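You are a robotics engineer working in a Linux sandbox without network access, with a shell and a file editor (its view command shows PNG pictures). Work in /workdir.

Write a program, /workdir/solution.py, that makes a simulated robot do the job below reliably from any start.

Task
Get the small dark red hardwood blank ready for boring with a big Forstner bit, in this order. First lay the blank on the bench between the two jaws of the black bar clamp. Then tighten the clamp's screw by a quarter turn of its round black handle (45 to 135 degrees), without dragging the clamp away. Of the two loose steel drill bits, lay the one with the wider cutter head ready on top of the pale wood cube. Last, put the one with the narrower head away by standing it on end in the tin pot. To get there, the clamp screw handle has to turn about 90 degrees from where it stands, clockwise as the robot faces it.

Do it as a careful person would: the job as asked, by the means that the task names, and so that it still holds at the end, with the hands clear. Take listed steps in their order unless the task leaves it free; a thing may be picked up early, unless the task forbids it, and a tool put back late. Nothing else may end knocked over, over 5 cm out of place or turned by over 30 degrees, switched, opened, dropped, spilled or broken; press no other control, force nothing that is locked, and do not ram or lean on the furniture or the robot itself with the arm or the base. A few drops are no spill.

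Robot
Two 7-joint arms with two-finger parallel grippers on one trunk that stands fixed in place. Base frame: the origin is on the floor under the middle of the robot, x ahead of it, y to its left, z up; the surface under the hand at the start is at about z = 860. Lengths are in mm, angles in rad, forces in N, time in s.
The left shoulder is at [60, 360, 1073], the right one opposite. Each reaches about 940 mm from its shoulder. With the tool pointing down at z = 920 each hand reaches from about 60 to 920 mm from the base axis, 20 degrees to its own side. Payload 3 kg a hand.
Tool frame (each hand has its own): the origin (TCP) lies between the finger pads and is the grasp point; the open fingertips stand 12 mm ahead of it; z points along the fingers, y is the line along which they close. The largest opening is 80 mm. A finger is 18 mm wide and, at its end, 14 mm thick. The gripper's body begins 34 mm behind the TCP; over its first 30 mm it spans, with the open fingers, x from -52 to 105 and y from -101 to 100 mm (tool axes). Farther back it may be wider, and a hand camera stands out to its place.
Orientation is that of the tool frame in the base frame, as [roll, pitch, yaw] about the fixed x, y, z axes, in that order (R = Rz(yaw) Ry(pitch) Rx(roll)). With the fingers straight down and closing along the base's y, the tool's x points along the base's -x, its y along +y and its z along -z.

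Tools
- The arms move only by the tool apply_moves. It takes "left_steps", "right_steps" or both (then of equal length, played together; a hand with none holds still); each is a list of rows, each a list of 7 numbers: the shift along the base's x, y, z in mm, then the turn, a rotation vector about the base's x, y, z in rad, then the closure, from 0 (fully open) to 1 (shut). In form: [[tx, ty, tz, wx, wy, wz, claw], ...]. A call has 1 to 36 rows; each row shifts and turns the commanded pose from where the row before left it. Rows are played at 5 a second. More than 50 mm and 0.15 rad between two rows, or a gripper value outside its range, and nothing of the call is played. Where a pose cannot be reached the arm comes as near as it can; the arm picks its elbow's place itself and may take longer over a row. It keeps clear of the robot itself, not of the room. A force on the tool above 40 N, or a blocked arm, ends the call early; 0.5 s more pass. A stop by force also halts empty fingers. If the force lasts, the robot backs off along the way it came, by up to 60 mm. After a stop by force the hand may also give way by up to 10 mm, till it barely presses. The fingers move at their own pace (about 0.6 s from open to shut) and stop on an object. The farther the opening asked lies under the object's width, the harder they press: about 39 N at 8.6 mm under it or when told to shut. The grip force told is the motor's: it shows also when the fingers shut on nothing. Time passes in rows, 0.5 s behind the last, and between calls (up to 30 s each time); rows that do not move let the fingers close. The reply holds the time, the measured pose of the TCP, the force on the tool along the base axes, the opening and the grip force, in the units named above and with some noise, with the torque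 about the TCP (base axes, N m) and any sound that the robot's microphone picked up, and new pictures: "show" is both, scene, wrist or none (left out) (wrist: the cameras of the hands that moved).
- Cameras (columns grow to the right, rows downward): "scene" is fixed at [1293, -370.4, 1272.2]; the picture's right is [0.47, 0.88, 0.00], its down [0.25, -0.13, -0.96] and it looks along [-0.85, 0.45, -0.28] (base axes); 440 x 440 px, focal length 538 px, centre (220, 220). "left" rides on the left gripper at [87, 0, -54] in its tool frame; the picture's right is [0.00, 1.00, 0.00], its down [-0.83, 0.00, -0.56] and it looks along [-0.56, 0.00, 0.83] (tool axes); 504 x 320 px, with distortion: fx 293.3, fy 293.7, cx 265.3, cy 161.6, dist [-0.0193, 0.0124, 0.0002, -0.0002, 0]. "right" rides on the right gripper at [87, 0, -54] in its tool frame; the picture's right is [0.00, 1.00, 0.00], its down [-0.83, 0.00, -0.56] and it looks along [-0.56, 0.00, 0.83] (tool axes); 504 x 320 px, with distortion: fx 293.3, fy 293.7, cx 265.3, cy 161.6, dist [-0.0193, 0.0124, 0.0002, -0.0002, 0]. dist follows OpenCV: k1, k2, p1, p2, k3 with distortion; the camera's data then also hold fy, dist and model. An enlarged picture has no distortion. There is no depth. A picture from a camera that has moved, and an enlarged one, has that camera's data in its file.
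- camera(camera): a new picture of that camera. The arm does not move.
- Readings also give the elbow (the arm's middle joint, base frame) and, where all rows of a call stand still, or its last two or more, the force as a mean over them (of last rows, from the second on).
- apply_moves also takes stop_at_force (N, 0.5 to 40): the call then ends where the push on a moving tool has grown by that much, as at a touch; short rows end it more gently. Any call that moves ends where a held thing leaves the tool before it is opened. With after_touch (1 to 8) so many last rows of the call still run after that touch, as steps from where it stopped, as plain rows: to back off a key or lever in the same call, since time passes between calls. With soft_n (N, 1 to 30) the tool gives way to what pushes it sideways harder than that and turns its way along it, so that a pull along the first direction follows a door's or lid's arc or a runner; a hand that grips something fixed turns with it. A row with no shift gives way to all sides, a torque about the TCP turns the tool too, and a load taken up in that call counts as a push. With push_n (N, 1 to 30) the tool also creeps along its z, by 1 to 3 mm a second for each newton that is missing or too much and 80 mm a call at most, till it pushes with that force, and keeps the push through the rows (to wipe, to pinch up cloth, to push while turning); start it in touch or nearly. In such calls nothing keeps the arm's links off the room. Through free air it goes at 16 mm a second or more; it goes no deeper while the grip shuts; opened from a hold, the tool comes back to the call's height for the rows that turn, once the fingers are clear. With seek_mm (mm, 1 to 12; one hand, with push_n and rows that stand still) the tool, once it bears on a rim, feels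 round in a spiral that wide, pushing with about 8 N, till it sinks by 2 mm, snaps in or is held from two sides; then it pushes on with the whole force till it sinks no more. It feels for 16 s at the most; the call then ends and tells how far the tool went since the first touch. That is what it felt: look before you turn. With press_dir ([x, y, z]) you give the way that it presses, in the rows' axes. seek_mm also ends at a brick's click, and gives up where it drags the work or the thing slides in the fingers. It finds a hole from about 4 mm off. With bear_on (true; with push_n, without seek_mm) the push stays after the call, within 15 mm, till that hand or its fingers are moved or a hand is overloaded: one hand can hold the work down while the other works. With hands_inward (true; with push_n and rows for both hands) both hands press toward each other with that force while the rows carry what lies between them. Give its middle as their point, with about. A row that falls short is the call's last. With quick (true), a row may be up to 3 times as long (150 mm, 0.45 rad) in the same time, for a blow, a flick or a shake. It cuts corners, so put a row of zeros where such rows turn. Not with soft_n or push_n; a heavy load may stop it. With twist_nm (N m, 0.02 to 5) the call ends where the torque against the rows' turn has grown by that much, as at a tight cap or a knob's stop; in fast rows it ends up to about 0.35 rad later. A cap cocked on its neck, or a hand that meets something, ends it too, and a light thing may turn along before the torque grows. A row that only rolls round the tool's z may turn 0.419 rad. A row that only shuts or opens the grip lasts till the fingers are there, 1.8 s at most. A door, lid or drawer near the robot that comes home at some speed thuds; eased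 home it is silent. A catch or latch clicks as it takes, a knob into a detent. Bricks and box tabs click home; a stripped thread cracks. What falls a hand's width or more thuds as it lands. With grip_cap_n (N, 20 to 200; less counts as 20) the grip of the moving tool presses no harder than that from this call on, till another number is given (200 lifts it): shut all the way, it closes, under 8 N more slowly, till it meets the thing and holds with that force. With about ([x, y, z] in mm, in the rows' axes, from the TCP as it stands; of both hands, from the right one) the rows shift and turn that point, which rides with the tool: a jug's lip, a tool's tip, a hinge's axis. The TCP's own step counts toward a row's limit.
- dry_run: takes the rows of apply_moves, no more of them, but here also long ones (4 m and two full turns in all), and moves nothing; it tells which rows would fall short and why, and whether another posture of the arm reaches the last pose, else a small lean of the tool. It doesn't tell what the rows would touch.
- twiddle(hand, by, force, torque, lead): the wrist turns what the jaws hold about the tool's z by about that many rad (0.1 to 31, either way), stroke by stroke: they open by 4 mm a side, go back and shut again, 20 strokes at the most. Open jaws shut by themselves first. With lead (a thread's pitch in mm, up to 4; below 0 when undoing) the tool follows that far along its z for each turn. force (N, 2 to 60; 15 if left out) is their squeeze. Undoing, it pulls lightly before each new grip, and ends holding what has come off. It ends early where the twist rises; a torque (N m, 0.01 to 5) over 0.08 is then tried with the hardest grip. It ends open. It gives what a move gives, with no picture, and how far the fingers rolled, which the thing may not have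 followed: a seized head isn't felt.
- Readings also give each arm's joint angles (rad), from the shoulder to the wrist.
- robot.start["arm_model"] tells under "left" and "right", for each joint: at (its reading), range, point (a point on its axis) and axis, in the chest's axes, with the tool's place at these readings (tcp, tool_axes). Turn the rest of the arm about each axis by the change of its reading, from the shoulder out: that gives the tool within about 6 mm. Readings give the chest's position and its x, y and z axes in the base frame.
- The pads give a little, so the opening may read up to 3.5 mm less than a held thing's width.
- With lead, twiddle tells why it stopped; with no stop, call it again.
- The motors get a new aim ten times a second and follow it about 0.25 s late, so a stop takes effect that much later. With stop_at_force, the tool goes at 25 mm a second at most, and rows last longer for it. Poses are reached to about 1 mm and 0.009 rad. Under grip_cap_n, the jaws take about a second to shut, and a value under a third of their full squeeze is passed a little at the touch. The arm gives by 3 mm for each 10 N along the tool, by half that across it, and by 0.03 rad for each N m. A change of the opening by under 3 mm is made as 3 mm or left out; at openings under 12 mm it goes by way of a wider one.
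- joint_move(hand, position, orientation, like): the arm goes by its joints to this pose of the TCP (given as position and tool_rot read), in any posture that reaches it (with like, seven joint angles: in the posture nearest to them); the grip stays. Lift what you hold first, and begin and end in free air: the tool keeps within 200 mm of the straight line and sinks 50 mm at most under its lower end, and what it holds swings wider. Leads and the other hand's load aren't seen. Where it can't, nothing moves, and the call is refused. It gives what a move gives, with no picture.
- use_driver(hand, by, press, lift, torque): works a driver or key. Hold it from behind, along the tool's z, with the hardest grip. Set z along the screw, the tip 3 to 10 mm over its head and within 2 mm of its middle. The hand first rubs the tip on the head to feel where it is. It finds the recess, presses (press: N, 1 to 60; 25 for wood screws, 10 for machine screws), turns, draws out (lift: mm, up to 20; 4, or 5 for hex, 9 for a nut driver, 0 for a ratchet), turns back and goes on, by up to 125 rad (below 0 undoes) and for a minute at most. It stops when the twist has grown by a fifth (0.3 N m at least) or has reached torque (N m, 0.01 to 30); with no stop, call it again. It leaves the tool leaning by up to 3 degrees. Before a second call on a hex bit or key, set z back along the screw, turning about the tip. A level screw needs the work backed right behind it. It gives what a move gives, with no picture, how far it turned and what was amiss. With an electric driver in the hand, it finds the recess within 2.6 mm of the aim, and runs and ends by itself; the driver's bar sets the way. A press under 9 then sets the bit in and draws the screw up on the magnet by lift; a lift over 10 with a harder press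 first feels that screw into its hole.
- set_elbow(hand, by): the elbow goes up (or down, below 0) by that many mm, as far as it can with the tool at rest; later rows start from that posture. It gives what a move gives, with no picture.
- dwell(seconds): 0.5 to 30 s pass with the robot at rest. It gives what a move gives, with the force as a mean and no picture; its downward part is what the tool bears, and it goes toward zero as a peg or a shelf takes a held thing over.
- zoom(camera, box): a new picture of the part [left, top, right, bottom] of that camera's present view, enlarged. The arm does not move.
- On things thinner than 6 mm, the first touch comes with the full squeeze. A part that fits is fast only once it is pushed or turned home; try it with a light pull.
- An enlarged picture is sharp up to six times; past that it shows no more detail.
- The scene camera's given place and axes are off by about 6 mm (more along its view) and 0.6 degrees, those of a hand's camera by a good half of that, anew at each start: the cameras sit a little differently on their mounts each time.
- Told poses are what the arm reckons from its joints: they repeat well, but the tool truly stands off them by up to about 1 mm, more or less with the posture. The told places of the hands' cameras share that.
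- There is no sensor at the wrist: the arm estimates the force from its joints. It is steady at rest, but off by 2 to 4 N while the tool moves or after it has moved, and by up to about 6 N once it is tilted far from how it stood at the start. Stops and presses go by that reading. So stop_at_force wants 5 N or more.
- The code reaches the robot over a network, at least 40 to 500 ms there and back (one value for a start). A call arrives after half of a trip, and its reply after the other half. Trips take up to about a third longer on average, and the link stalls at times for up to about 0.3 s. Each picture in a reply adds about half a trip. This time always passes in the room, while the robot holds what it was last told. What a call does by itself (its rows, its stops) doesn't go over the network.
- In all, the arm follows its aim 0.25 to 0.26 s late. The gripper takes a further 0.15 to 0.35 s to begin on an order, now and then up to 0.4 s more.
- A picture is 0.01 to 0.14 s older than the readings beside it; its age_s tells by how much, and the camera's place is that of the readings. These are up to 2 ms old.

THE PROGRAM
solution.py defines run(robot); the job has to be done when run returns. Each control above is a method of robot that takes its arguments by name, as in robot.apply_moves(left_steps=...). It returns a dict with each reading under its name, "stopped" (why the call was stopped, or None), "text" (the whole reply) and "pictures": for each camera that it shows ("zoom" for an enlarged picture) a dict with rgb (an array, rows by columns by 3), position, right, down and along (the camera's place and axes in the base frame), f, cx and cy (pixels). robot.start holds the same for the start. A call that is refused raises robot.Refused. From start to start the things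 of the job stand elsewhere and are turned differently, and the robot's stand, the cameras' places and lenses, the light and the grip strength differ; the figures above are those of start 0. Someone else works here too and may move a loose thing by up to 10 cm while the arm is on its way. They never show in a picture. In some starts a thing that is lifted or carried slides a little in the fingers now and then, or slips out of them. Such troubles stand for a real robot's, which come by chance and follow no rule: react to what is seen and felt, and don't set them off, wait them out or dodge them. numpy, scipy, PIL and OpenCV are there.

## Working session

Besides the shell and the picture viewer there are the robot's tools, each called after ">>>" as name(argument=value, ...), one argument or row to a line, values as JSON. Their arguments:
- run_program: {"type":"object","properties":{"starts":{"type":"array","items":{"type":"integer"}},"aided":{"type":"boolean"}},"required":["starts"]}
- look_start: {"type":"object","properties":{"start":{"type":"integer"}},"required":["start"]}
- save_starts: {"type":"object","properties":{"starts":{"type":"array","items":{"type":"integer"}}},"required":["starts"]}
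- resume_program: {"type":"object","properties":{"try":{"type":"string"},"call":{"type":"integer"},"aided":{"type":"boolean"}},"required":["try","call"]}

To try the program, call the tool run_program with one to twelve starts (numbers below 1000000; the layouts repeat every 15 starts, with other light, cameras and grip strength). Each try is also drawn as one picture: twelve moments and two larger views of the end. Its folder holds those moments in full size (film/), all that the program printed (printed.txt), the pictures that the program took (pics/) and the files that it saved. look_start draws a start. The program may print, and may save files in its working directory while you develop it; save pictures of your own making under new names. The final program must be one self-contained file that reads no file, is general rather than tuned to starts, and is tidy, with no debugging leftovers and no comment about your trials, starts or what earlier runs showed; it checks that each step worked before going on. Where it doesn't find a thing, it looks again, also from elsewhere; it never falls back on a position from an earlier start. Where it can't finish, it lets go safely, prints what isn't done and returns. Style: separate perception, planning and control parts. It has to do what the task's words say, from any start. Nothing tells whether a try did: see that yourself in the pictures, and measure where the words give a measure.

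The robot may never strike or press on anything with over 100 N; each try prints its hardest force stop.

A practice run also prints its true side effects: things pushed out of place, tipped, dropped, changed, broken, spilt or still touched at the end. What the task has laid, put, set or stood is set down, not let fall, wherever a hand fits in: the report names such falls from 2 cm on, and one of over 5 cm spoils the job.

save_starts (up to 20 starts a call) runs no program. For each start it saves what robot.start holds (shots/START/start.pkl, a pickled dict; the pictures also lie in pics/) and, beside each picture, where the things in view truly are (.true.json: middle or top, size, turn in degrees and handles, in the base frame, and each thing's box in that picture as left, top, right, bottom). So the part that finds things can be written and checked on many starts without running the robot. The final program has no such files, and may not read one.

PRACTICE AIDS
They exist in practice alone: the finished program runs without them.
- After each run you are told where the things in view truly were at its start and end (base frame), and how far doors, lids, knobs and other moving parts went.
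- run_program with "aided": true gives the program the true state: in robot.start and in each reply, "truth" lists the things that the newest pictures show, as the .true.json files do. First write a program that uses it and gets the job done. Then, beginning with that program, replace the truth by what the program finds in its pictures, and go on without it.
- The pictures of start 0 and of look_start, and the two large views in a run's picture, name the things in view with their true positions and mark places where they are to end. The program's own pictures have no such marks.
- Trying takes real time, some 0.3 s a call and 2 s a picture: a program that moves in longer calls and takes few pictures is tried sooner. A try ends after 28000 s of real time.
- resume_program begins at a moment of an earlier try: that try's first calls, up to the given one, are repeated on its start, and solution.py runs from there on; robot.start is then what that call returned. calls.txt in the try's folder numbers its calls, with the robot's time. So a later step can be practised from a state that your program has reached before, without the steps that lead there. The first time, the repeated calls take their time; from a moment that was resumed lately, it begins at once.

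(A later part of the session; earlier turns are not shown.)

>>> run_program(
  starts=[1006,2113,3220,4327,5434,6541,7648,8755,9862,10969,12076,13183],
  aided=true,
)

```text
start 1006: the program ran to its end; ended at 307 s after 113 calls; force stops 0; side effects: none; picture: runs/017_start1006/film.png
truly, at the start (base frame, mm): red hardwood blank middle [643.0, -46.0, 870.0], turned -102.0 degrees; clamp jaws top [635.0, 136.0, 859.0], turned 180.0 degrees; clamp screw handle middle [477.0, 134.0, 874.0], turned to 0.0 degrees (shut 0.0, open 2880.0); 35 mm Forstner bit middle [558.0, 8.0, 872.0], turned -90.0 degrees; marked block top top [515.0, -106.0, 925.0], turned -118.0 degrees; 20 mm Forstner bit middle [763.0, 39.0, 868.0], turned -90.0 degrees; tin pot middle [848.0, 280.0, 910.0], turned -159.0 degrees; speed dial middle [697.0, 489.0, 1284.0], turned to -55.0 degrees (shut -55.0, open 55.0); drill press power switch middle [669.0, 496.0, 1338.0], turned to -14.0 degrees (shut -14.0, open 14.0); marked wood block middle [515.0, -106.0, 893.0], turned -118.0 degrees; drill press lamp switch middle [711.0, 496.0, 1342.0], turned to -14.0 degrees (shut -14.0, open 14.0); drill quill middle [690.0, 550.0, 1274.0], slid to -0.0 (shut 0.0, open 60.0); Forstner bit middle [690.0, 550.0, 1179.0], turned to 0.0 degrees (shut 0.0, open 360.0); orange marker cap middle [656.0, -123.0, 866.0], turned -169.0 degrees; opener plate middle [627.0, -157.0, 861.0], turned -70.0 degrees; green marker middle [568.0, -207.0, 866.0], turned -118.0 degrees
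truly, at the end (base frame, mm): red hardwood blank middle [635.0, 133.0, 870.0], turned 177.0 degrees; clamp jaws top [636.0, 139.0, 859.0], turned -179.0 degrees; clamp screw handle middle [479.0, 135.0, 874.0], turned to 88.1 degrees (shut 0.0, open 2880.0); 35 mm Forstner bit middle [517.0, -106.0, 937.0], turned -41.0 degrees; marked block top top [515.0, -106.0, 925.0], turned -118.0 degrees; 20 mm Forstner bit middle [852.0, 281.0, 909.0], turned 159.0 degrees; tin pot middle [848.0, 280.0, 910.0], turned -159.0 degrees; drill press power switch middle [669.0, 496.0, 1338.0], turned to -14.0 degrees (shut -14.0, open 14.0); speed dial middle [697.0, 489.0, 1284.0], turned to -55.0 degrees (shut -55.0, open 55.0); Forstner bit middle [690.0, 550.0, 1179.0], turned to 0.0 degrees (shut 0.0, open 360.0); drill quill middle [690.0, 550.0, 1274.0], slid to -0.0 (shut 0.0, open 60.0); sanding block middle [515.0, 520.0, 875.0], turned -84.0 degrees; drill press lamp switch middle [711.0, 496.0, 1342.0], turned to -14.0 degrees (shut -14.0, open 14.0); clamp release tab middle [523.0, 189.0, 875.0], turned to -0.0 degrees (shut 0.0, open 7.0); table crank middle [593.0, 685.0, 1017.0], turned to -0.0 degrees (shut -180.0, open 2700.0); drill table middle [689.0, 557.0, 1000.0], slid to -0.0 (shut -4.0, open 60.0)
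truly, parts that move: clamp screw handle turns from 0 (shut) to 2880 (open) degrees: 0 at the start, 0 to 88.1 on the way, 88.1 at the end; speed dial turns from -55 (shut) to 55 (open) degrees: -55 at the start, -55 to -55 on the way, -55 at the end; drill press power switch turns from -14 (shut) to 14 (open) degrees: -14 at the start, -14 to -14 on the way, -14 at the end; drill press lamp switch turns from -14 (shut) to 14 (open) degrees: -14 at the start, -14 to -14 on the way, -14 at the end; drill quill slides from 0 (shut) to 60 (open) mm: -0 at the start, -0 to -0 on the way, -0 at the end; Forstner bit turns from 0 (shut) to 360 (open) degrees: 0 at the start, 0 to 0 on the way, 0 at the end; swivel pad slides from -1 (shut) to 25 (open) mm: 0 at the start, 0 to 0.7 on the way, 0.7 at the end; clamp release tab turns from 0 (shut) to 7 (open) degrees: -0 at the start, -0 to -0 on the way, -0 at the end
306 The job is done.

start 2113: the program ran to its end; ended at 292 s after 113 calls; force stops 0; side effects: none; picture: runs/017_start2113/film.png
truly, at the start (base frame, mm): red hardwood blank middle [697.0, -20.0, 870.0], turned 37.0 degrees; clamp jaws top [685.0, 86.0, 859.0], turned 180.0 degrees; clamp screw handle middle [527.0, 84.0, 874.0], turned to 0.0 degrees (shut 0.0, open 2880.0); 35 mm Forstner bit middle [608.0, -42.0, 872.0], turned -90.0 degrees; marked block top top [565.0, -156.0, 925.0], turned -118.0 degrees; 20 mm Forstner bit middle [813.0, -11.0, 868.0], turned -90.0 degrees; tin pot middle [868.0, 126.0, 910.0], turned -171.0 degrees; drill table middle [739.0, 507.0, 1000.0], slid to -0.0 (shut -4.0, open 60.0); clamp release tab middle [573.0, 138.0, 875.0], turned to -0.0 degrees (shut 0.0, open 7.0); sliding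 jaw middle [599.0, 131.0, 875.0], slid to -0.0 (shut 100.0, open -60.0); marked wood block middle [565.0, -156.0, 893.0], turned -118.0 degrees; bar clamp middle [637.0, 116.0, 875.0], turned 180.0 degrees; green marker middle [618.0, -257.0, 866.0], turned -118.0 degrees; swivel pad middle [628.0, 84.0, 874.0], slid to 0.0 (shut -1.0, open 25.0); sanding block middle [565.0, 470.0, 875.0], turned -84.0 degrees; opener plate middle [677.0, -207.0, 861.0], turned -70.0 degrees
truly, at the end (base frame, mm): red hardwood blank middle [686.0, 82.0, 870.0], turned -1.0 degrees; clamp jaws top [684.0, 89.0, 859.0], turned 180.0 degrees; clamp screw handle middle [528.0, 87.0, 874.0], turned to 90.1 degrees (shut 0.0, open 2880.0); 35 mm Forstner bit middle [567.0, -156.0, 937.0], turned -45.0 degrees; marked block top top [565.0, -156.0, 925.0], turned -118.0 degrees; 20 mm Forstner bit middle [869.0, 123.0, 909.0], turned 150.0 degrees; tin pot middle [867.0, 125.0, 910.0], turned -171.0 degrees; sanding block middle [565.0, 470.0, 875.0], turned -84.0 degrees; marked wood block middle [565.0, -156.0, 893.0], turned -118.0 degrees
truly, parts that move: clamp screw handle turns from 0 (shut) to 2880 (open) degrees: 0 at the start, 0 to 90.1 on the way, 90.1 at the end; drill table slides from -4 (shut) to 60 (open) mm: -0 at the start, -0 to -0 on the way, -0 at the end; clamp release tab turns from 0 (shut) to 7 (open) degrees: -0 at the start, -0 to -0 on the way, -0 at the end; sliding jaw slides from 100 (shut) to -60 (open) mm: -0 at the start, -0 to 0.5 on the way, 0.5 at the end; swivel pad slides from -1 (shut) to 25 (open) mm: 0 at the start, 0 to 0.8 on the way, 0.8 at the end
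 41   found cube [ 563. -149.  860.] 65 err [-1.9  7.2]
292 The job is done.

start 3220: the program ran to its end; ended at 284 s after 113 calls; force stops 0; side effects: none; picture: runs/017_start3220/film.png
truly, at the start (base frame, mm): red hardwood blank middle [605.0, 30.0, 870.0], turned 165.0 degrees; clamp jaws top [585.0, 136.0, 859.0], turned 180.0 degrees; clamp screw handle middle [427.0, 134.0, 874.0], turned to 0.0 degrees (shut 0.0, open 2880.0); 35 mm Forstner bit middle [508.0, 8.0, 872.0], turned -90.0 degrees; marked block top top [465.0, -106.0, 925.0], turned -118.0 degrees; 20 mm Forstner bit middle [713.0, 39.0, 868.0], turned -90.0 degrees; tin pot middle [732.0, 279.0, 910.0], turned -167.0 degrees; marked wood block middle [465.0, -106.0, 893.0], turned -118.0 degrees; green marker middle [518.0, -207.0, 866.0], turned -118.0 degrees; Forstner bit middle [640.0, 550.0, 1179.0], turned to 0.0 degrees (shut 0.0, open 360.0); opener plate middle [577.0, -157.0, 861.0], turned -70.0 degrees; orange marker cap middle [606.0, -123.0, 866.0], turned -169.0 degrees; opener plate middle [663.0, -107.0, 863.0], turned -20.0 degrees; opener plate middle [653.0, -53.0, 863.0], turned 110.0 degrees; opener plate middle [699.0, -82.0, 863.0], turned -130.0 degrees; parts bag middle [709.0, -78.0, 862.0]
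truly, at the end (base frame, mm): red hardwood blank middle [583.0, 132.0, 870.0], turned -1.0 degrees; clamp jaws top [584.0, 136.0, 859.0], turned 180.0 degrees; clamp screw handle middle [427.0, 134.0, 874.0], turned to 89.6 degrees (shut 0.0, open 2880.0); 35 mm Forstner bit middle [468.0, -104.0, 937.0], turned -40.0 degrees; marked block top top [465.0, -106.0, 925.0], turned -118.0 degrees; 20 mm Forstner bit middle [729.0, 282.0, 907.0], turned 147.0 degrees; tin pot middle [732.0, 279.0, 910.0], turned -166.0 degrees; sanding block middle [465.0, 520.0, 875.0], turned -84.0 degrees; drill table middle [639.0, 557.0, 1000.0], slid to -0.0 (shut -4.0, open 60.0); clamp release tab middle [472.0, 188.0, 875.0], turned to -0.0 degrees (shut 0.0, open 7.0); sliding jaw middle [498.0, 181.0, 875.0], slid to 0.1 (shut 100.0, open -60.0); green marker middle [518.0, -207.0, 866.0], turned -118.0 degrees; marked wood block middle [465.0, -106.0, 893.0], turned -118.0 degrees
truly, parts that move: clamp screw handle turns from 0 (shut) to 2880 (open) degrees: 0 at the start, 0 to 89.6 on the way, 89.6 at the end; Forstner bit turns from 0 (shut) to 360 (open) degrees: 0 at the start, 0 to 0 on the way, 0 at the end; swivel pad slides from -1 (shut) to 25 (open) mm: 0 at the start, 0 to 0.7 on the way, 0.7 at the end; drill table slides from -4 (shut) to 60 (open) mm: -0 at the start, -0 to -0 on the way, -0 at the end; clamp release tab turns from 0 (shut) to 7 (open) degrees: -0 at the start, -0 to -0 on the way, -0 at the end; sliding jaw slides from 100 (shut) to -60 (open) mm: -0 at the start, -0 to 0.3 on the way, 0.1 at the end
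256   in hand narrow bit [ 1.2  0.1 -6.8] tilt 173 width 18.6
284 The job is done.

start 4327: the program ran to its end; ended at 313 s after 112 calls; force stops 0; side effects: none; picture: runs/017_start4327/film.png
truly, at the start (base frame, mm): red hardwood blank middle [635.0, -2.0, 870.0], turned -70.0 degrees; clamp jaws top [635.0, 136.0, 859.0], turned 180.0 degrees; clamp screw handle middle [477.0, 134.0, 874.0], turned to 0.0 degrees (shut 0.0, open 2880.0); 35 mm Forstner bit middle [558.0, 8.0, 872.0], turned -90.0 degrees; marked block top top [488.0, -100.0, 925.0], turned 1.0 degrees; 20 mm Forstner bit middle [763.0, 39.0, 868.0], turned -90.0 degrees; tin pot middle [958.0, -123.0, 910.0], turned -136.0 degrees; speed dial middle [697.0, 489.0, 1284.0], turned to -55.0 degrees (shut -55.0, open 55.0); drill press power switch middle [669.0, 496.0, 1338.0], turned to -14.0 degrees (shut -14.0, open 14.0); drill press lamp switch middle [711.0, 496.0, 1342.0], turned to -14.0 degrees (shut -14.0, open 14.0); Forstner bit middle [690.0, 550.0, 1179.0], turned to 0.0 degrees (shut 0.0, open 360.0); drill quill middle [690.0, 550.0, 1274.0], slid to -0.0 (shut 0.0, open 60.0); sliding jaw middle [549.0, 181.0, 875.0], slid to -0.0 (shut 100.0, open -60.0); clamp release tab middle [523.0, 188.0, 875.0], turned to -0.0 degrees (shut 0.0, open 7.0); green marker middle [568.0, -207.0, 866.0], turned -118.0 degrees; bar clamp middle [587.0, 166.0, 875.0], turned 180.0 degrees
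truly, at the end (base frame, mm): red hardwood blank middle [636.0, 133.0, 870.0], turned -179.0 degrees; clamp jaws top [636.0, 136.0, 859.0], turned 180.0 degrees; clamp screw handle middle [480.0, 135.0, 874.0], turned to 91.3 degrees (shut 0.0, open 2880.0); 35 mm Forstner bit middle [488.0, -101.0, 937.0], turned -17.0 degrees; marked block top top [488.0, -100.0, 925.0], turned 1.0 degrees; 20 mm Forstner bit middle [960.0, -120.0, 909.0], turned -179.0 degrees; tin pot middle [958.0, -123.0, 910.0], turned -135.0 degrees; drill press power switch middle [669.0, 496.0, 1338.0], turned to -14.0 degrees (shut -14.0, open 14.0); speed dial middle [697.0, 489.0, 1284.0], turned to -55.0 degrees (shut -55.0, open 55.0); Forstner bit middle [690.0, 550.0, 1179.0], turned to 0.0 degrees (shut 0.0, open 360.0); sanding block middle [515.0, 520.0, 875.0], turned -84.0 degrees; drill quill middle [690.0, 550.0, 1274.0], slid to -0.0 (shut 0.0, open 60.0); drill press lamp switch middle [711.0, 496.0, 1342.0], turned to -14.0 degrees (shut -14.0, open 14.0); clamp release tab middle [525.0, 188.0, 875.0], turned to -0.0 degrees (shut 0.0, open 7.0); table crank middle [593.0, 685.0, 1017.0], turned to -0.0 degrees (shut -180.0, open 2700.0); drill table middle [689.0, 557.0, 1000.0], slid to -0.0 (shut -4.0, open 60.0)
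truly, parts that move: clamp screw handle turns from 0 (shut) to 2880 (open) degrees: 0 at the start, 0 to 91.3 on the way, 91.3 at the end; speed dial turns from -55 (shut) to 55 (open) degrees: -55 at the start, -55 to -55 on the way, -55 at the end; drill press power switch turns from -14 (shut) to 14 (open) degrees: -14 at the start, -14 to -14 on the way, -14 at the end; drill press lamp switch turns from -14 (shut) to 14 (open) degrees: -14 at the start, -14 to -14 on the way, -14 at the end; Forstner bit turns from 0 (shut) to 360 (open) degrees: 0 at the start, 0 to 0 on the way, 0 at the end; drill quill slides from 0 (shut) to 60 (open) mm: -0 at the start, -0 to -0 on the way, -0 at the end; sliding jaw slides from 100 (shut) to -60 (open) mm: -0 at the start, -0 to 1 on the way, 1 at the end; clamp release tab turns from 0 (shut) to 7 (open) degrees: -0 at the start, -0 to -0 on the way, -0 at the end
147   found clamp [634. 126. 860.] -3 err [ -0.4 -10. ]
313 The job is done.

start 5434: the program ran to its end; ended at 310 s after 113 calls; force stops 0; side effects: none; picture: runs/017_start5434/film.png
truly, at the start (base frame, mm): red hardwood blank middle [655.0, -47.0, 870.0], turned -14.0 degrees; clamp jaws top [635.0, 86.0, 859.0], turned 180.0 degrees; clamp screw handle middle [477.0, 84.0, 874.0], turned to 0.0 degrees (shut 0.0, open 2880.0); 35 mm Forstner bit middle [558.0, -42.0, 872.0], turned -90.0 degrees; marked block top top [515.0, -156.0, 925.0], turned -118.0 degrees; 20 mm Forstner bit middle [763.0, -11.0, 868.0], turned -90.0 degrees; tin pot middle [927.0, 235.0, 910.0], turned 21.0 degrees; Forstner bit middle [690.0, 500.0, 1179.0], turned to 0.0 degrees (shut 0.0, open 360.0); drill press lamp switch middle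 [711.0, 446.0, 1342.0], turned to -14.0 degrees (shut -14.0, open 14.0); drill table middle [689.0, 507.0, 1000.0], slid to -0.0 (shut -4.0, open 60.0); feed lever middle [791.0, 555.0, 1310.0], turned to -0.0 degrees (shut 0.0, open 160.0); table crank middle [593.0, 635.0, 1017.0], turned to -0.0 degrees (shut -180.0, open 2700.0); green marker middle [568.0, -257.0, 866.0], turned -118.0 degrees; opener plate middle [627.0, -207.0, 861.0], turned -70.0 degrees; sanding block middle [515.0, 470.0, 875.0], turned -84.0 degrees; marked wood block middle [515.0, -156.0, 893.0], turned -118.0 degrees
truly, at the end (base frame, mm): red hardwood blank middle [637.0, 82.0, 870.0], turned 178.0 degrees; clamp jaws top [634.0, 87.0, 859.0], turned -180.0 degrees; clamp screw handle middle [478.0, 84.0, 874.0], turned to 88.2 degrees (shut 0.0, open 2880.0); 35 mm Forstner bit middle [516.0, -156.0, 937.0], turned -43.0 degrees; marked block top top [515.0, -156.0, 925.0], turned -118.0 degrees; tin pot middle [927.0, 235.0, 910.0], turned 21.0 degrees; drill press power switch middle [669.0, 446.0, 1338.0], turned to -14.0 degrees (shut -14.0, open 14.0); Forstner bit middle [690.0, 500.0, 1179.0], turned to 0.0 degrees (shut 0.0, open 360.0); speed dial middle [697.0, 439.0, 1284.0], turned to -55.0 degrees (shut -55.0, open 55.0); drill quill middle [690.0, 500.0, 1274.0], slid to -0.0 (shut 0.0, open 60.0); sanding block middle [515.0, 470.0, 875.0], turned -84.0 degrees; table crank middle [593.0, 635.0, 1017.0], turned to -0.0 degrees (shut -180.0, open 2700.0); drill press lamp switch middle [711.0, 446.0, 1342.0], turned to -14.0 degrees (shut -14.0, open 14.0); drill table middle [689.0, 507.0, 1000.0], slid to -0.0 (shut -4.0, open 60.0); marked wood block middle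 [515.0, -156.0, 893.0], turned -118.0 degrees; green marker middle [568.0, -257.0, 866.0], turned -118.0 degrees
truly, parts that move: clamp screw handle turns from 0 (shut) to 2880 (open) degrees: 0 at the start, 0 to 88.2 on the way, 88.2 at the end; Forstner bit turns from 0 (shut) to 360 (open) degrees: 0 at the start, 0 to 0 on the way, 0 at the end; drill press lamp switch turns from -14 (shut) to 14 (open) degrees: -14 at the start, -14 to -14 on the way, -14 at the end; drill table slides from -4 (shut) to 60 (open) mm: -0 at the start, -0 to -0 on the way, -0 at the end; feed lever turns from 0 (shut) to 160 (open) degrees: -0 at the start, -0 to -0 on the way, -0 at the end; table crank turns from -180 (shut) to 2700 (open) degrees: -0 at the start, -0 to -0 on the way, -0 at the end; swivel pad slides from -1 (shut) to 25 (open) mm: 0 at the start, 0 to 0.7 on the way, 0.7 at the end; clamp release tab turns from 0 (shut) to 7 (open) degrees: -0 at the start, -0 to -0 on the way, -0 at the end
310 The job is done.

start 6541: the program ran to its end; ended at 288 s after 117 calls; force stops 0; side effects: none; picture: runs/017_start6541/film.png
truly, at the start (base frame, mm): red hardwood blank middle [643.0, -46.0, 870.0], turned -102.0 degrees; clamp jaws top [635.0, 136.0, 859.0], turned 180.0 degrees; clamp screw handle middle [477.0, 134.0, 874.0], turned to 0.0 degrees (shut 0.0, open 2880.0); 35 mm Forstner bit middle [558.0, 8.0, 872.0], turned -90.0 degrees; marked block top top [515.0, -106.0, 925.0], turned -118.0 degrees; 20 mm Forstner bit middle [763.0, 39.0, 868.0], turned -90.0 degrees; tin pot middle [848.0, 280.0, 910.0], turned -159.0 degrees; Forstner bit middle [690.0, 550.0, 1179.0], turned to 0.0 degrees (shut 0.0, open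 360.0); drill table middle [689.0, 557.0, 1000.0], slid to -0.0 (shut -4.0, open 60.0); marked wood block middle [515.0, -106.0, 893.0], turned -118.0 degrees; belt cover middle [690.0, 678.0, 1436.0], turned to -0.0 degrees (shut 0.0, open 100.0); green marker middle [568.0, -207.0, 866.0], turned -118.0 degrees; opener plate middle [627.0, -157.0, 861.0], turned -70.0 degrees; orange marker cap middle [656.0, -123.0, 866.0], turned -169.0 degrees; sanding block middle [515.0, 520.0, 875.0], turned -84.0 degrees; sliding jaw middle [549.0, 180.0, 875.0], slid to -0.0 (shut 100.0, open -60.0)
truly, at the end (base frame, mm): red hardwood blank middle [635.0, 133.0, 870.0], turned -179.0 degrees; clamp jaws top [636.0, 138.0, 859.0], turned -180.0 degrees; clamp screw handle middle [480.0, 134.0, 874.0], turned to 87.7 degrees (shut 0.0, open 2880.0); 35 mm Forstner bit middle [519.0, -101.0, 937.0], turned -39.0 degrees; marked block top top [515.0, -106.0, 925.0], turned -118.0 degrees; 20 mm Forstner bit middle [852.0, 279.0, 909.0], turned 157.0 degrees; tin pot middle [848.0, 280.0, 910.0], turned -159.0 degrees; Forstner bit middle [690.0, 550.0, 1179.0], turned to 0.0 degrees (shut 0.0, open 360.0); sanding block middle [515.0, 520.0, 875.0], turned -84.0 degrees; clamp release tab middle [525.0, 189.0, 875.0], turned to -0.0 degrees (shut 0.0, open 7.0); drill table middle [689.0, 557.0, 1000.0], slid to -0.0 (shut -4.0, open 60.0); sliding jaw middle [551.0, 182.0, 875.0], slid to 0.6 (shut 100.0, open -60.0); green marker middle [568.0, -207.0, 866.0], turned -118.0 degrees
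truly, parts that move: clamp screw handle turns from 0 (shut) to 2880 (open) degrees: 0 at the start, 0 to 87.7 on the way, 87.7 at the end; Forstner bit turns from 0 (shut) to 360 (open) degrees: 0 at the start, 0 to 0 on the way, 0 at the end; drill table slides from -4 (shut) to 60 (open) mm: -0 at the start, -0 to -0 on the way, -0 at the end; belt cover turns from 0 (shut) to 100 (open) degrees: -0 at the start, -0 to -0 on the way, -0 at the end; sliding jaw slides from 100 (shut) to -60 (open) mm: -0 at the start, -0 to 0.6 on the way, 0.6 at the end; clamp release tab turns from 0 (shut) to 7 (open) degrees: -0 at the start, -0 to -0 on the way, -0 at the end; swivel pad slides from -1 (shut) to 25 (open) mm: 0 at the start, 0 to 0.7 on the way, 0.7 at the end; right bench drawer slides from 0 (shut) to 320 (open) mm: 0 at the start, 0 to 0 on the way, 0 at the end
 46   press None [690.0, 550.0, 1179.0]
288 The job is done.

start 7648: the program ran to its end; ended at 288 s after 114 calls; force stops 0; side effects: none; picture: runs/017_start7648/film.png
truly, at the start (base frame, mm): red hardwood blank middle [697.0, -20.0, 870.0], turned 37.0 degrees; clamp jaws top [685.0, 86.0, 859.0], turned 180.0 degrees; clamp screw handle middle [527.0, 84.0, 874.0], turned to 0.0 degrees (shut 0.0, open 2880.0); 35 mm Forstner bit middle [608.0, -42.0, 872.0], turned -90.0 degrees; marked block top top [565.0, -156.0, 925.0], turned -118.0 degrees; 20 mm Forstner bit middle [813.0, -11.0, 868.0], turned -90.0 degrees; tin pot middle [868.0, 126.0, 910.0], turned -171.0 degrees; Forstner bit middle [740.0, 500.0, 1179.0], turned to 0.0 degrees (shut 0.0, open 360.0); clamp release tab middle [573.0, 138.0, 875.0], turned to -0.0 degrees (shut 0.0, open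 7.0); sliding jaw middle [599.0, 131.0, 875.0], slid to -0.0 (shut 100.0, open -60.0); marked wood block middle [565.0, -156.0, 893.0], turned -118.0 degrees; swivel pad middle [628.0, 84.0, 874.0], slid to 0.0 (shut -1.0, open 25.0); drill table middle [739.0, 507.0, 1000.0], slid to -0.0 (shut -4.0, open 60.0); sanding block middle [565.0, 470.0, 875.0], turned -84.0 degrees; bar clamp middle [637.0, 116.0, 875.0], turned 180.0 degrees; green marker middle [618.0, -257.0, 866.0], turned -118.0 degrees
truly, at the end (base frame, mm): red hardwood blank middle [686.0, 83.0, 870.0], turned 0.0 degrees; clamp jaws top [685.0, 89.0, 859.0], turned -179.0 degrees; clamp screw handle middle [528.0, 85.0, 874.0], turned to 89.9 degrees (shut 0.0, open 2880.0); 35 mm Forstner bit middle [562.0, -157.0, 937.0], turned -42.0 degrees; marked block top top [565.0, -156.0, 925.0], turned -118.0 degrees; 20 mm Forstner bit middle [872.0, 126.0, 909.0], turned 150.0 degrees; tin pot middle [868.0, 126.0, 910.0], turned -171.0 degrees; sanding block middle [565.0, 470.0, 875.0], turned -84.0 degrees; marked wood block middle [565.0, -156.0, 893.0], turned -118.0 degrees
truly, parts that move: clamp screw handle turns from 0 (shut) to 2880 (open) degrees: 0 at the start, 0 to 90.2 on the way, 89.9 at the end; Forstner bit turns from 0 (shut) to 360 (open) degrees: 0 at the start, 0 to 0 on the way, 0 at the end; clamp release tab turns from 0 (shut) to 7 (open) degrees: -0 at the start, -0 to -0 on the way, -0 at the end; sliding jaw slides from 100 (shut) to -60 (open) mm: -0 at the start, -0 to 0.3 on the way, 0 at the end; swivel pad slides from -1 (shut) to 25 (open) mm: 0 at the start, 0 to 0.8 on the way, 0.7 at the end; drill table slides from -4 (shut) to 60 (open) mm: -0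 at the start, -0 to -0 on the way, -0 at the end
 44   found cube [ 570. -152.  860.] 68 err [4.9 4.4]
288 The job is done.

start 8755: the program ran to its end; ended at 296 s after 113 calls; force stops 0; side effects: none; picture: runs/017_start8755/film.png
truly, at the start (base frame, mm): red hardwood blank middle [605.0, 30.0, 870.0], turned 165.0 degrees; clamp jaws top [585.0, 136.0, 859.0], turned 180.0 degrees; clamp screw handle middle [427.0, 134.0, 874.0], turned to 0.0 degrees (shut 0.0, open 2880.0); 35 mm Forstner bit middle [508.0, 8.0, 872.0], turned -90.0 degrees; marked block top top [465.0, -106.0, 925.0], turned -118.0 degrees; 20 mm Forstner bit middle [713.0, 39.0, 868.0], turned -90.0 degrees; tin pot middle [732.0, 279.0, 910.0], turned -166.0 degrees; drill press power switch middle [619.0, 496.0, 1338.0], turned to -14.0 degrees (shut -14.0, open 14.0); marked wood block middle [465.0, -106.0, 893.0], turned -118.0 degrees; clamp release tab middle [473.0, 188.0, 875.0], turned to -0.0 degrees (shut 0.0, open 7.0); sliding jaw middle [499.0, 181.0, 875.0], slid to -0.0 (shut 100.0, open -60.0); swivel pad middle [528.0, 134.0, 874.0], slid to 0.0 (shut -1.0, open 25.0); green marker middle [518.0, -207.0, 866.0], turned -118.0 degrees; bar clamp middle [537.0, 166.0, 875.0], turned 180.0 degrees; opener plate middle [577.0, -157.0, 861.0], turned -70.0 degrees; orange marker cap middle [606.0, -123.0, 866.0], turned -169.0 degrees
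truly, at the end (base frame, mm): red hardwood blank middle [586.0, 132.0, 870.0], turned -1.0 degrees; clamp screw handle middle [430.0, 135.0, 874.0], turned to 90.7 degrees (shut 0.0, open 2880.0); 35 mm Forstner bit middle [465.0, -107.0, 937.0], turned -42.0 degrees; marked block top top [465.0, -106.0, 925.0], turned -118.0 degrees; 20 mm Forstner bit middle [734.0, 278.0, 909.0], turned 149.0 degrees; tin pot middle [732.0, 279.0, 910.0], turned -167.0 degrees; drill press power switch middle [619.0, 496.0, 1338.0], turned to -14.0 degrees (shut -14.0, open 14.0); sanding block middle [465.0, 520.0, 875.0], turned -84.0 degrees; drill table middle [639.0, 557.0, 1000.0], slid to -0.0 (shut -4.0, open 60.0); clamp release tab middle [475.0, 189.0, 875.0], turned to -0.0 degrees (shut 0.0, open 7.0); sliding jaw middle [501.0, 182.0, 875.0], slid to 1.0 (shut 100.0, open -60.0); green marker middle [518.0, -207.0, 866.0], turned -118.0 degrees; marked wood block middle [465.0, -106.0, 893.0], turned -118.0 degrees
truly, parts that move: clamp screw handle turns from 0 (shut) to 2880 (open) degrees: 0 at the start, 0 to 90.7 on the way, 90.7 at the end; drill press power switch turns from -14 (shut) to 14 (open) degrees: -14 at the start, -14 to -14 on the way, -14 at the end; clamp release tab turns from 0 (shut) to 7 (open) degrees: -0 at the start, -0 to -0 on the way, -0 at the end; sliding jaw slides from 100 (shut) to -60 (open) mm: -0 at the start, -0 to 1 on the way, 1 at the end; swivel pad slides from -1 (shut) to 25 (open) mm: 0 at the start, 0 to 0.8 on the way, 0.8 at the end; drill table slides from -4 (shut) to 60 (open) mm: -0 at the start, -0 to -0 on the way, -0 at the end
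296 The job is done.

start 9862: the program ran to its end; ended at 306 s after 112 calls; force stops 0; side effects: none; picture: runs/017_start9862/film.png
truly, at the start (base frame, mm): red hardwood blank middle [635.0, -2.0, 870.0], turned -70.0 degrees; clamp jaws top [635.0, 136.0, 859.0], turned 180.0 degrees; clamp screw handle middle [477.0, 134.0, 874.0], turned to 0.0 degrees (shut 0.0, open 2880.0); 35 mm Forstner bit middle [558.0, 8.0, 872.0], turned -90.0 degrees; marked block top top [488.0, -100.0, 925.0], turned 1.0 degrees; 20 mm Forstner bit middle [763.0, 39.0, 868.0], turned -90.0 degrees; tin pot middle [958.0, -123.0, 910.0], turned -136.0 degrees; drill table middle [689.0, 557.0, 1000.0], slid to -0.0 (shut -4.0, open 60.0); clamp release tab middle [523.0, 187.0, 875.0], turned to -0.0 degrees (shut 0.0, open 7.0); sliding jaw middle [549.0, 180.0, 875.0], slid to -0.0 (shut 100.0, open -60.0); bar clamp middle [587.0, 166.0, 875.0], turned 180.0 degrees; marked wood block middle [488.0, -100.0, 893.0], turned 1.0 degrees; swivel pad middle [578.0, 134.0, 874.0], slid to 0.0 (shut -1.0, open 25.0); green marker middle [568.0, -207.0, 866.0], turned -118.0 degrees; opener plate middle [627.0, -157.0, 861.0], turned -70.0 degrees; sanding block middle [515.0, 520.0, 875.0], turned -84.0 degrees
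truly, at the end (base frame, mm): red hardwood blank middle [634.0, 132.0, 870.0], turned -179.0 degrees; clamp jaws top [635.0, 138.0, 859.0], turned -180.0 degrees; clamp screw handle middle [479.0, 134.0, 874.0], turned to 91.0 degrees (shut 0.0, open 2880.0); 35 mm Forstner bit middle [490.0, -100.0, 938.0], turned 32.0 degrees; marked block top top [488.0, -100.0, 925.0], turned 1.0 degrees; 20 mm Forstner bit middle [965.0, -122.0, 909.0], turned 179.0 degrees; tin pot middle [958.0, -123.0, 910.0], turned -136.0 degrees; clamp release tab middle [524.0, 189.0, 875.0], turned to -0.0 degrees (shut 0.0, open 7.0); sliding jaw middle [550.0, 182.0, 875.0], slid to 0.6 (shut 100.0, open -60.0); green marker middle [568.0, -207.0, 866.0], turned -118.0 degrees; marked wood block middle [488.0, -100.0, 893.0], turned 1.0 degrees
truly, parts that move: clamp screw handle turns from 0 (shut) to 2880 (open) degrees: 0 at the start, 0 to 91 on the way, 91 at the end; drill table slides from -4 (shut) to 60 (open) mm: -0 at the start, -0 to -0 on the way, -0 at the end; clamp release tab turns from 0 (shut) to 7 (open) degrees: -0 at the start, -0 to -0 on the way, -0 at the end; sliding jaw slides from 100 (shut) to -60 (open) mm: -0 at the start, -0 to 0.7 on the way, 0.6 at the end; swivel pad slides from -1 (shut) to 25 (open) mm: 0 at the start, 0 to 0.8 on the way, 0.8 at the end
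306 The job is done.

start 10969: the program ran to its end; ended at 295 s after 113 calls; force stops 0; side effects: none; picture: runs/017_start10969/film.png
truly, at the start (base frame, mm): red hardwood blank middle [655.0, -47.0, 870.0], turned -14.0 degrees; clamp jaws top [635.0, 86.0, 859.0], turned 180.0 degrees; clamp screw handle middle [477.0, 84.0, 874.0], turned to 0.0 degrees (shut 0.0, open 2880.0); 35 mm Forstner bit middle [558.0, -42.0, 872.0], turned -90.0 degrees; marked block top top [515.0, -156.0, 925.0], turned -118.0 degrees; 20 mm Forstner bit middle [763.0, -11.0, 868.0], turned -90.0 degrees; tin pot middle [927.0, 235.0, 910.0], turned 21.0 degrees; drill table middle [689.0, 507.0, 1000.0], slid to -0.0 (shut -4.0, open 60.0); bar clamp middle [587.0, 116.0, 875.0], turned 180.0 degrees; marked wood block middle [515.0, -156.0, 893.0], turned -118.0 degrees; sliding jaw middle [549.0, 130.0, 875.0], slid to -0.0 (shut 100.0, open -60.0); clamp release tab middle [523.0, 137.0, 875.0], turned to -0.0 degrees (shut 0.0, open 7.0); swivel pad middle [578.0, 84.0, 874.0], slid to 0.0 (shut -1.0, open 25.0); green marker middle [568.0, -257.0, 866.0], turned -118.0 degrees; orange marker cap middle [656.0, -173.0, 866.0], turned -169.0 degrees; opener plate middle [627.0, -207.0, 861.0], turned -70.0 degrees
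truly, at the end (base frame, mm): red hardwood blank middle [634.0, 83.0, 870.0], turned 180.0 degrees; clamp jaws top [634.0, 85.0, 859.0], turned 179.0 degrees; clamp screw handle middle [478.0, 84.0, 874.0], turned to 90.4 degrees (shut 0.0, open 2880.0); 35 mm Forstner bit middle [518.0, -153.0, 937.0], turned -39.0 degrees; marked block top top [515.0, -156.0, 925.0], turned -118.0 degrees; 20 mm Forstner bit middle [930.0, 236.0, 909.0], turned 158.0 degrees; tin pot middle [927.0, 235.0, 910.0], turned 21.0 degrees; sanding block middle [515.0, 470.0, 875.0], turned -84.0 degrees; drill table middle [689.0, 507.0, 1000.0], slid to -0.0 (shut -4.0, open 60.0); marked wood block middle [515.0, -156.0, 893.0], turned -118.0 degrees; green marker middle [568.0, -257.0, 866.0], turned -118.0 degrees
truly, parts that move: clamp screw handle turns from 0 (shut) to 2880 (open) degrees: 0 at the start, 0 to 90.4 on the way, 90.4 at the end; drill table slides from -4 (shut) to 60 (open) mm: -0 at the start, -0 to -0 on the way, -0 at the end; sliding jaw slides from 100 (shut) to -60 (open) mm: -0 at the start, -0 to 0.6 on the way, 0.6 at the end; clamp release tab turns from 0 (shut) to 7 (open) degrees: -0 at the start, -0 to -0 on the way, -0 at the end; swivel pad slides from -1 (shut) to 25 (open) mm: 0 at the start, 0 to 0.8 on the way, 0.8 at the end
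294 The job is done.

start 12076: the program ran to its end; ended at 290 s after 113 calls; force stops 0; side effects: none; picture: runs/017_start12076/film.png
truly, at the start (base frame, mm): red hardwood blank middle [643.0, -46.0, 870.0], turned -102.0 degrees; clamp jaws top [635.0, 136.0, 859.0], turned 180.0 degrees; clamp screw handle middle [477.0, 134.0, 874.0], turned to 0.0 degrees (shut 0.0, open 2880.0); 35 mm Forstner bit middle [558.0, 8.0, 872.0], turned -90.0 degrees; marked block top top [515.0, -106.0, 925.0], turned -118.0 degrees; 20 mm Forstner bit middle [763.0, 39.0, 868.0], turned -90.0 degrees; tin pot middle [848.0, 280.0, 910.0], turned -159.0 degrees; marked wood block middle [515.0, -106.0, 893.0], turned -118.0 degrees; speed dial middle [697.0, 489.0, 1284.0], turned to -55.0 degrees (shut -55.0, open 55.0); drill press power switch middle [669.0, 496.0, 1338.0], turned to -14.0 degrees (shut -14.0, open 14.0); Forstner bit middle [690.0, 550.0, 1179.0], turned to 0.0 degrees (shut 0.0, open 360.0); green marker middle [568.0, -207.0, 866.0], turned -118.0 degrees; opener plate middle [627.0, -157.0, 861.0], turned -70.0 degrees; orange marker cap middle [656.0, -123.0, 866.0], turned -169.0 degrees; clamp release tab middle [523.0, 187.0, 875.0], turned to -0.0 degrees (shut 0.0, open 7.0); drill quill middle [690.0, 550.0, 1274.0], slid to -0.0 (shut 0.0, open 60.0)
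truly, at the end (base frame, mm): red hardwood blank middle [636.0, 134.0, 870.0], turned 179.0 degrees; clamp jaws top [635.0, 136.0, 859.0], turned 180.0 degrees; clamp screw handle middle [478.0, 134.0, 874.0], turned to 90.3 degrees (shut 0.0, open 2880.0); 35 mm Forstner bit middle [515.0, -105.0, 937.0], turned -43.0 degrees; marked block top top [515.0, -106.0, 925.0], turned -118.0 degrees; 20 mm Forstner bit middle [853.0, 279.0, 909.0], turned 158.0 degrees; tin pot middle [848.0, 280.0, 910.0], turned -159.0 degrees; drill press power switch middle [669.0, 496.0, 1338.0], turned to -14.0 degrees (shut -14.0, open 14.0); speed dial middle [697.0, 489.0, 1284.0], turned to -55.0 degrees (shut -55.0, open 55.0); Forstner bit middle [690.0, 550.0, 1179.0], turned to 0.0 degrees (shut 0.0, open 360.0); sanding block middle [515.0, 520.0, 875.0], turned -84.0 degrees; drill quill middle [690.0, 550.0, 1274.0], slid to -0.0 (shut 0.0, open 60.0); drill press lamp switch middle [711.0, 496.0, 1342.0], turned to -14.0 degrees (shut -14.0, open 14.0); clamp release tab middle [523.0, 188.0, 875.0], turned to -0.0 degrees (shut 0.0, open 7.0); table crank middle [593.0, 685.0, 1017.0], turned to -0.0 degrees (shut -180.0, open 2700.0); drill table middle [689.0, 557.0, 1000.0], slid to -0.0 (shut -4.0, open 60.0)
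truly, parts that move: clamp screw handle turns from 0 (shut) to 2880 (open) degrees: 0 at the start, 0 to 90.3 on the way, 90.3 at the end; speed dial turns from -55 (shut) to 55 (open) degrees: -55 at the start, -55 to -55 on the way, -55 at the end; drill press power switch turns from -14 (shut) to 14 (open) degrees: -14 at the start, -14 to -14 on the way, -14 at the end; Forstner bit turns from 0 (shut) to 360 (open) degrees: 0 at the start, 0 to 0 on the way, 0 at the end; clamp release tab turns from 0 (shut) to 7 (open) degrees: -0 at the start, -0 to -0 on the way, -0 at the end; drill quill slides from 0 (shut) to 60 (open) mm: -0 at the start, -0 to -0 on the way, -0 at the end; swivel pad slides from -1 (shut) to 25 (open) mm: 0 at the start, 0 to 0.8 on the way, 0.8 at the end; drill press lamp switch turns from -14 (shut) to 14 (open) degrees: -14 at the start, -14 to -14 on the way, -14 at the end
290 The job is done.

start 13183: the program ran to its end; ended at 274 s after 112 calls; force stops 0; side effects: none; picture: runs/017_start13183/film.png
truly, at the start (base frame, mm): red hardwood blank middle [697.0, -20.0, 870.0], turned 37.0 degrees; clamp jaws top [685.0, 86.0, 859.0], turned 180.0 degrees; clamp screw handle middle [527.0, 84.0, 874.0], turned to 0.0 degrees (shut 0.0, open 2880.0); 35 mm Forstner bit middle [608.0, -42.0, 872.0], turned -90.0 degrees; marked block top top [565.0, -156.0, 925.0], turned -118.0 degrees; 20 mm Forstner bit middle [813.0, -11.0, 868.0], turned -90.0 degrees; tin pot middle [868.0, 126.0, 910.0], turned -171.0 degrees; speed dial middle [747.0, 439.0, 1284.0], turned to -55.0 degrees (shut -55.0, open 55.0); drill press power switch middle [719.0, 446.0, 1338.0], turned to -14.0 degrees (shut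 -14.0, open 14.0); Forstner bit middle [740.0, 500.0, 1179.0], turned to 0.0 degrees (shut 0.0, open 360.0); drill quill middle [740.0, 500.0, 1274.0], slid to -0.0 (shut 0.0, open 60.0); drill press lamp switch middle [761.0, 446.0, 1342.0], turned to -14.0 degrees (shut -14.0, open 14.0); marked wood block middle [565.0, -156.0, 893.0], turned -118.0 degrees; clamp release tab middle [573.0, 137.0, 875.0], turned to -0.0 degrees (shut 0.0, open 7.0); sliding jaw middle [599.0, 130.0, 875.0], slid to -0.0 (shut 100.0, open -60.0); drill table middle [739.0, 507.0, 1000.0], slid to -0.0 (shut -4.0, open 60.0)
truly, at the end (base frame, mm): red hardwood blank middle [684.0, 81.0, 870.0], turned -1.0 degrees; clamp jaws top [684.0, 87.0, 859.0], turned -180.0 degrees; clamp screw handle middle [527.0, 84.0, 874.0], turned to 91.3 degrees (shut 0.0, open 2880.0); 35 mm Forstner bit middle [565.0, -159.0, 937.0], turned -43.0 degrees; marked block top top [565.0, -156.0, 925.0], turned -118.0 degrees; 20 mm Forstner bit middle [873.0, 124.0, 909.0], turned 153.0 degrees; tin pot middle [868.0, 125.0, 910.0], turned -171.0 degrees; sanding block middle [565.0, 470.0, 875.0], turned -84.0 degrees; drill press power switch middle [719.0, 446.0, 1338.0], turned to -14.0 degrees (shut -14.0, open 14.0); Forstner bit middle [740.0, 500.0, 1179.0], turned to 0.0 degrees (shut 0.0, open 360.0); speed dial middle [747.0, 439.0, 1284.0], turned to -55.0 degrees (shut -55.0, open 55.0); drill quill middle [740.0, 500.0, 1274.0], slid to -0.0 (shut 0.0, open 60.0); table crank middle [643.0, 635.0, 1017.0], turned to -0.0 degrees (shut -180.0, open 2700.0); marked wood block middle [565.0, -156.0, 893.0], turned -118.0 degrees; drill press lamp switch middle [761.0, 446.0, 1342.0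], turned to -14.0 degrees (shut -14.0, open 14.0)
truly, parts that move: clamp screw handle turns from 0 (shut) to 2880 (open) degrees: 0 at the start, 0 to 91.3 on the way, 91.3 at the end; speed dial turns from -55 (shut) to 55 (open) degrees: -55 at the start, -55 to -55 on the way, -55 at the end; drill press power switch turns from -14 (shut) to 14 (open) degrees: -14 at the start, -14 to -14 on the way, -14 at the end; Forstner bit turns from 0 (shut) to 360 (open) degrees: 0 at the start, 0 to 0 on the way, 0 at the end; drill quill slides from 0 (shut) to 60 (open) mm: -0 at the start, -0 to -0 on the way, -0 at the end; drill press lamp switch turns from -14 (shut) to 14 (open) degrees: -14 at the start, -14 to -14 on the way, -14 at the end; clamp release tab turns from 0 (shut) to 7 (open) degrees: -0 at the start, -0 to -0 on the way, -0 at the end; sliding jaw slides from 100 (shut) to -60 (open) mm: -0 at the start, -0.2 to 0.1 on the way, -0.1 at the end
274 The job is done.
```

```bash
cd /workdir && ls && cat build.sh && wc -l src/*.py && ls runs | tail -30
```

```text
build.sh
dev
pics
runs
shots
solution.py
src
src_v1
start0
#!/bin/sh
cd /workdir
cat src/a_geometry.py src/b_perception.py src/c_planning.py src/d_control.py > solution.py
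[ "$1" = dev ] && cat dev/harness.py >> solution.py
[ -n "$2" ] && sed "s/@MODE@/$2/" dev/faults.py >> solution.py
python3 -c "exec(open('solution.py').read())" && wc -l solution.py
  198 src/a_geometry.py
  462 src/b_perception.py
  455 src/c_planning.py
  511 src/d_control.py
 1626 total
013_start39
013_start41
013_start43
014_start35
014_start39
014_start44
014_start45
014_start47
014_start52
014_start55
014_start57
015_start61
015_start63
015_start68
015_start71
016_start64
016_start66
016_start67
017_start1006
017_start10969
017_start12076
017_start13183
017_start2113
017_start3220
017_start4327
017_start5434
017_start6541
017_start7648
017_start8755
017_start9862
```

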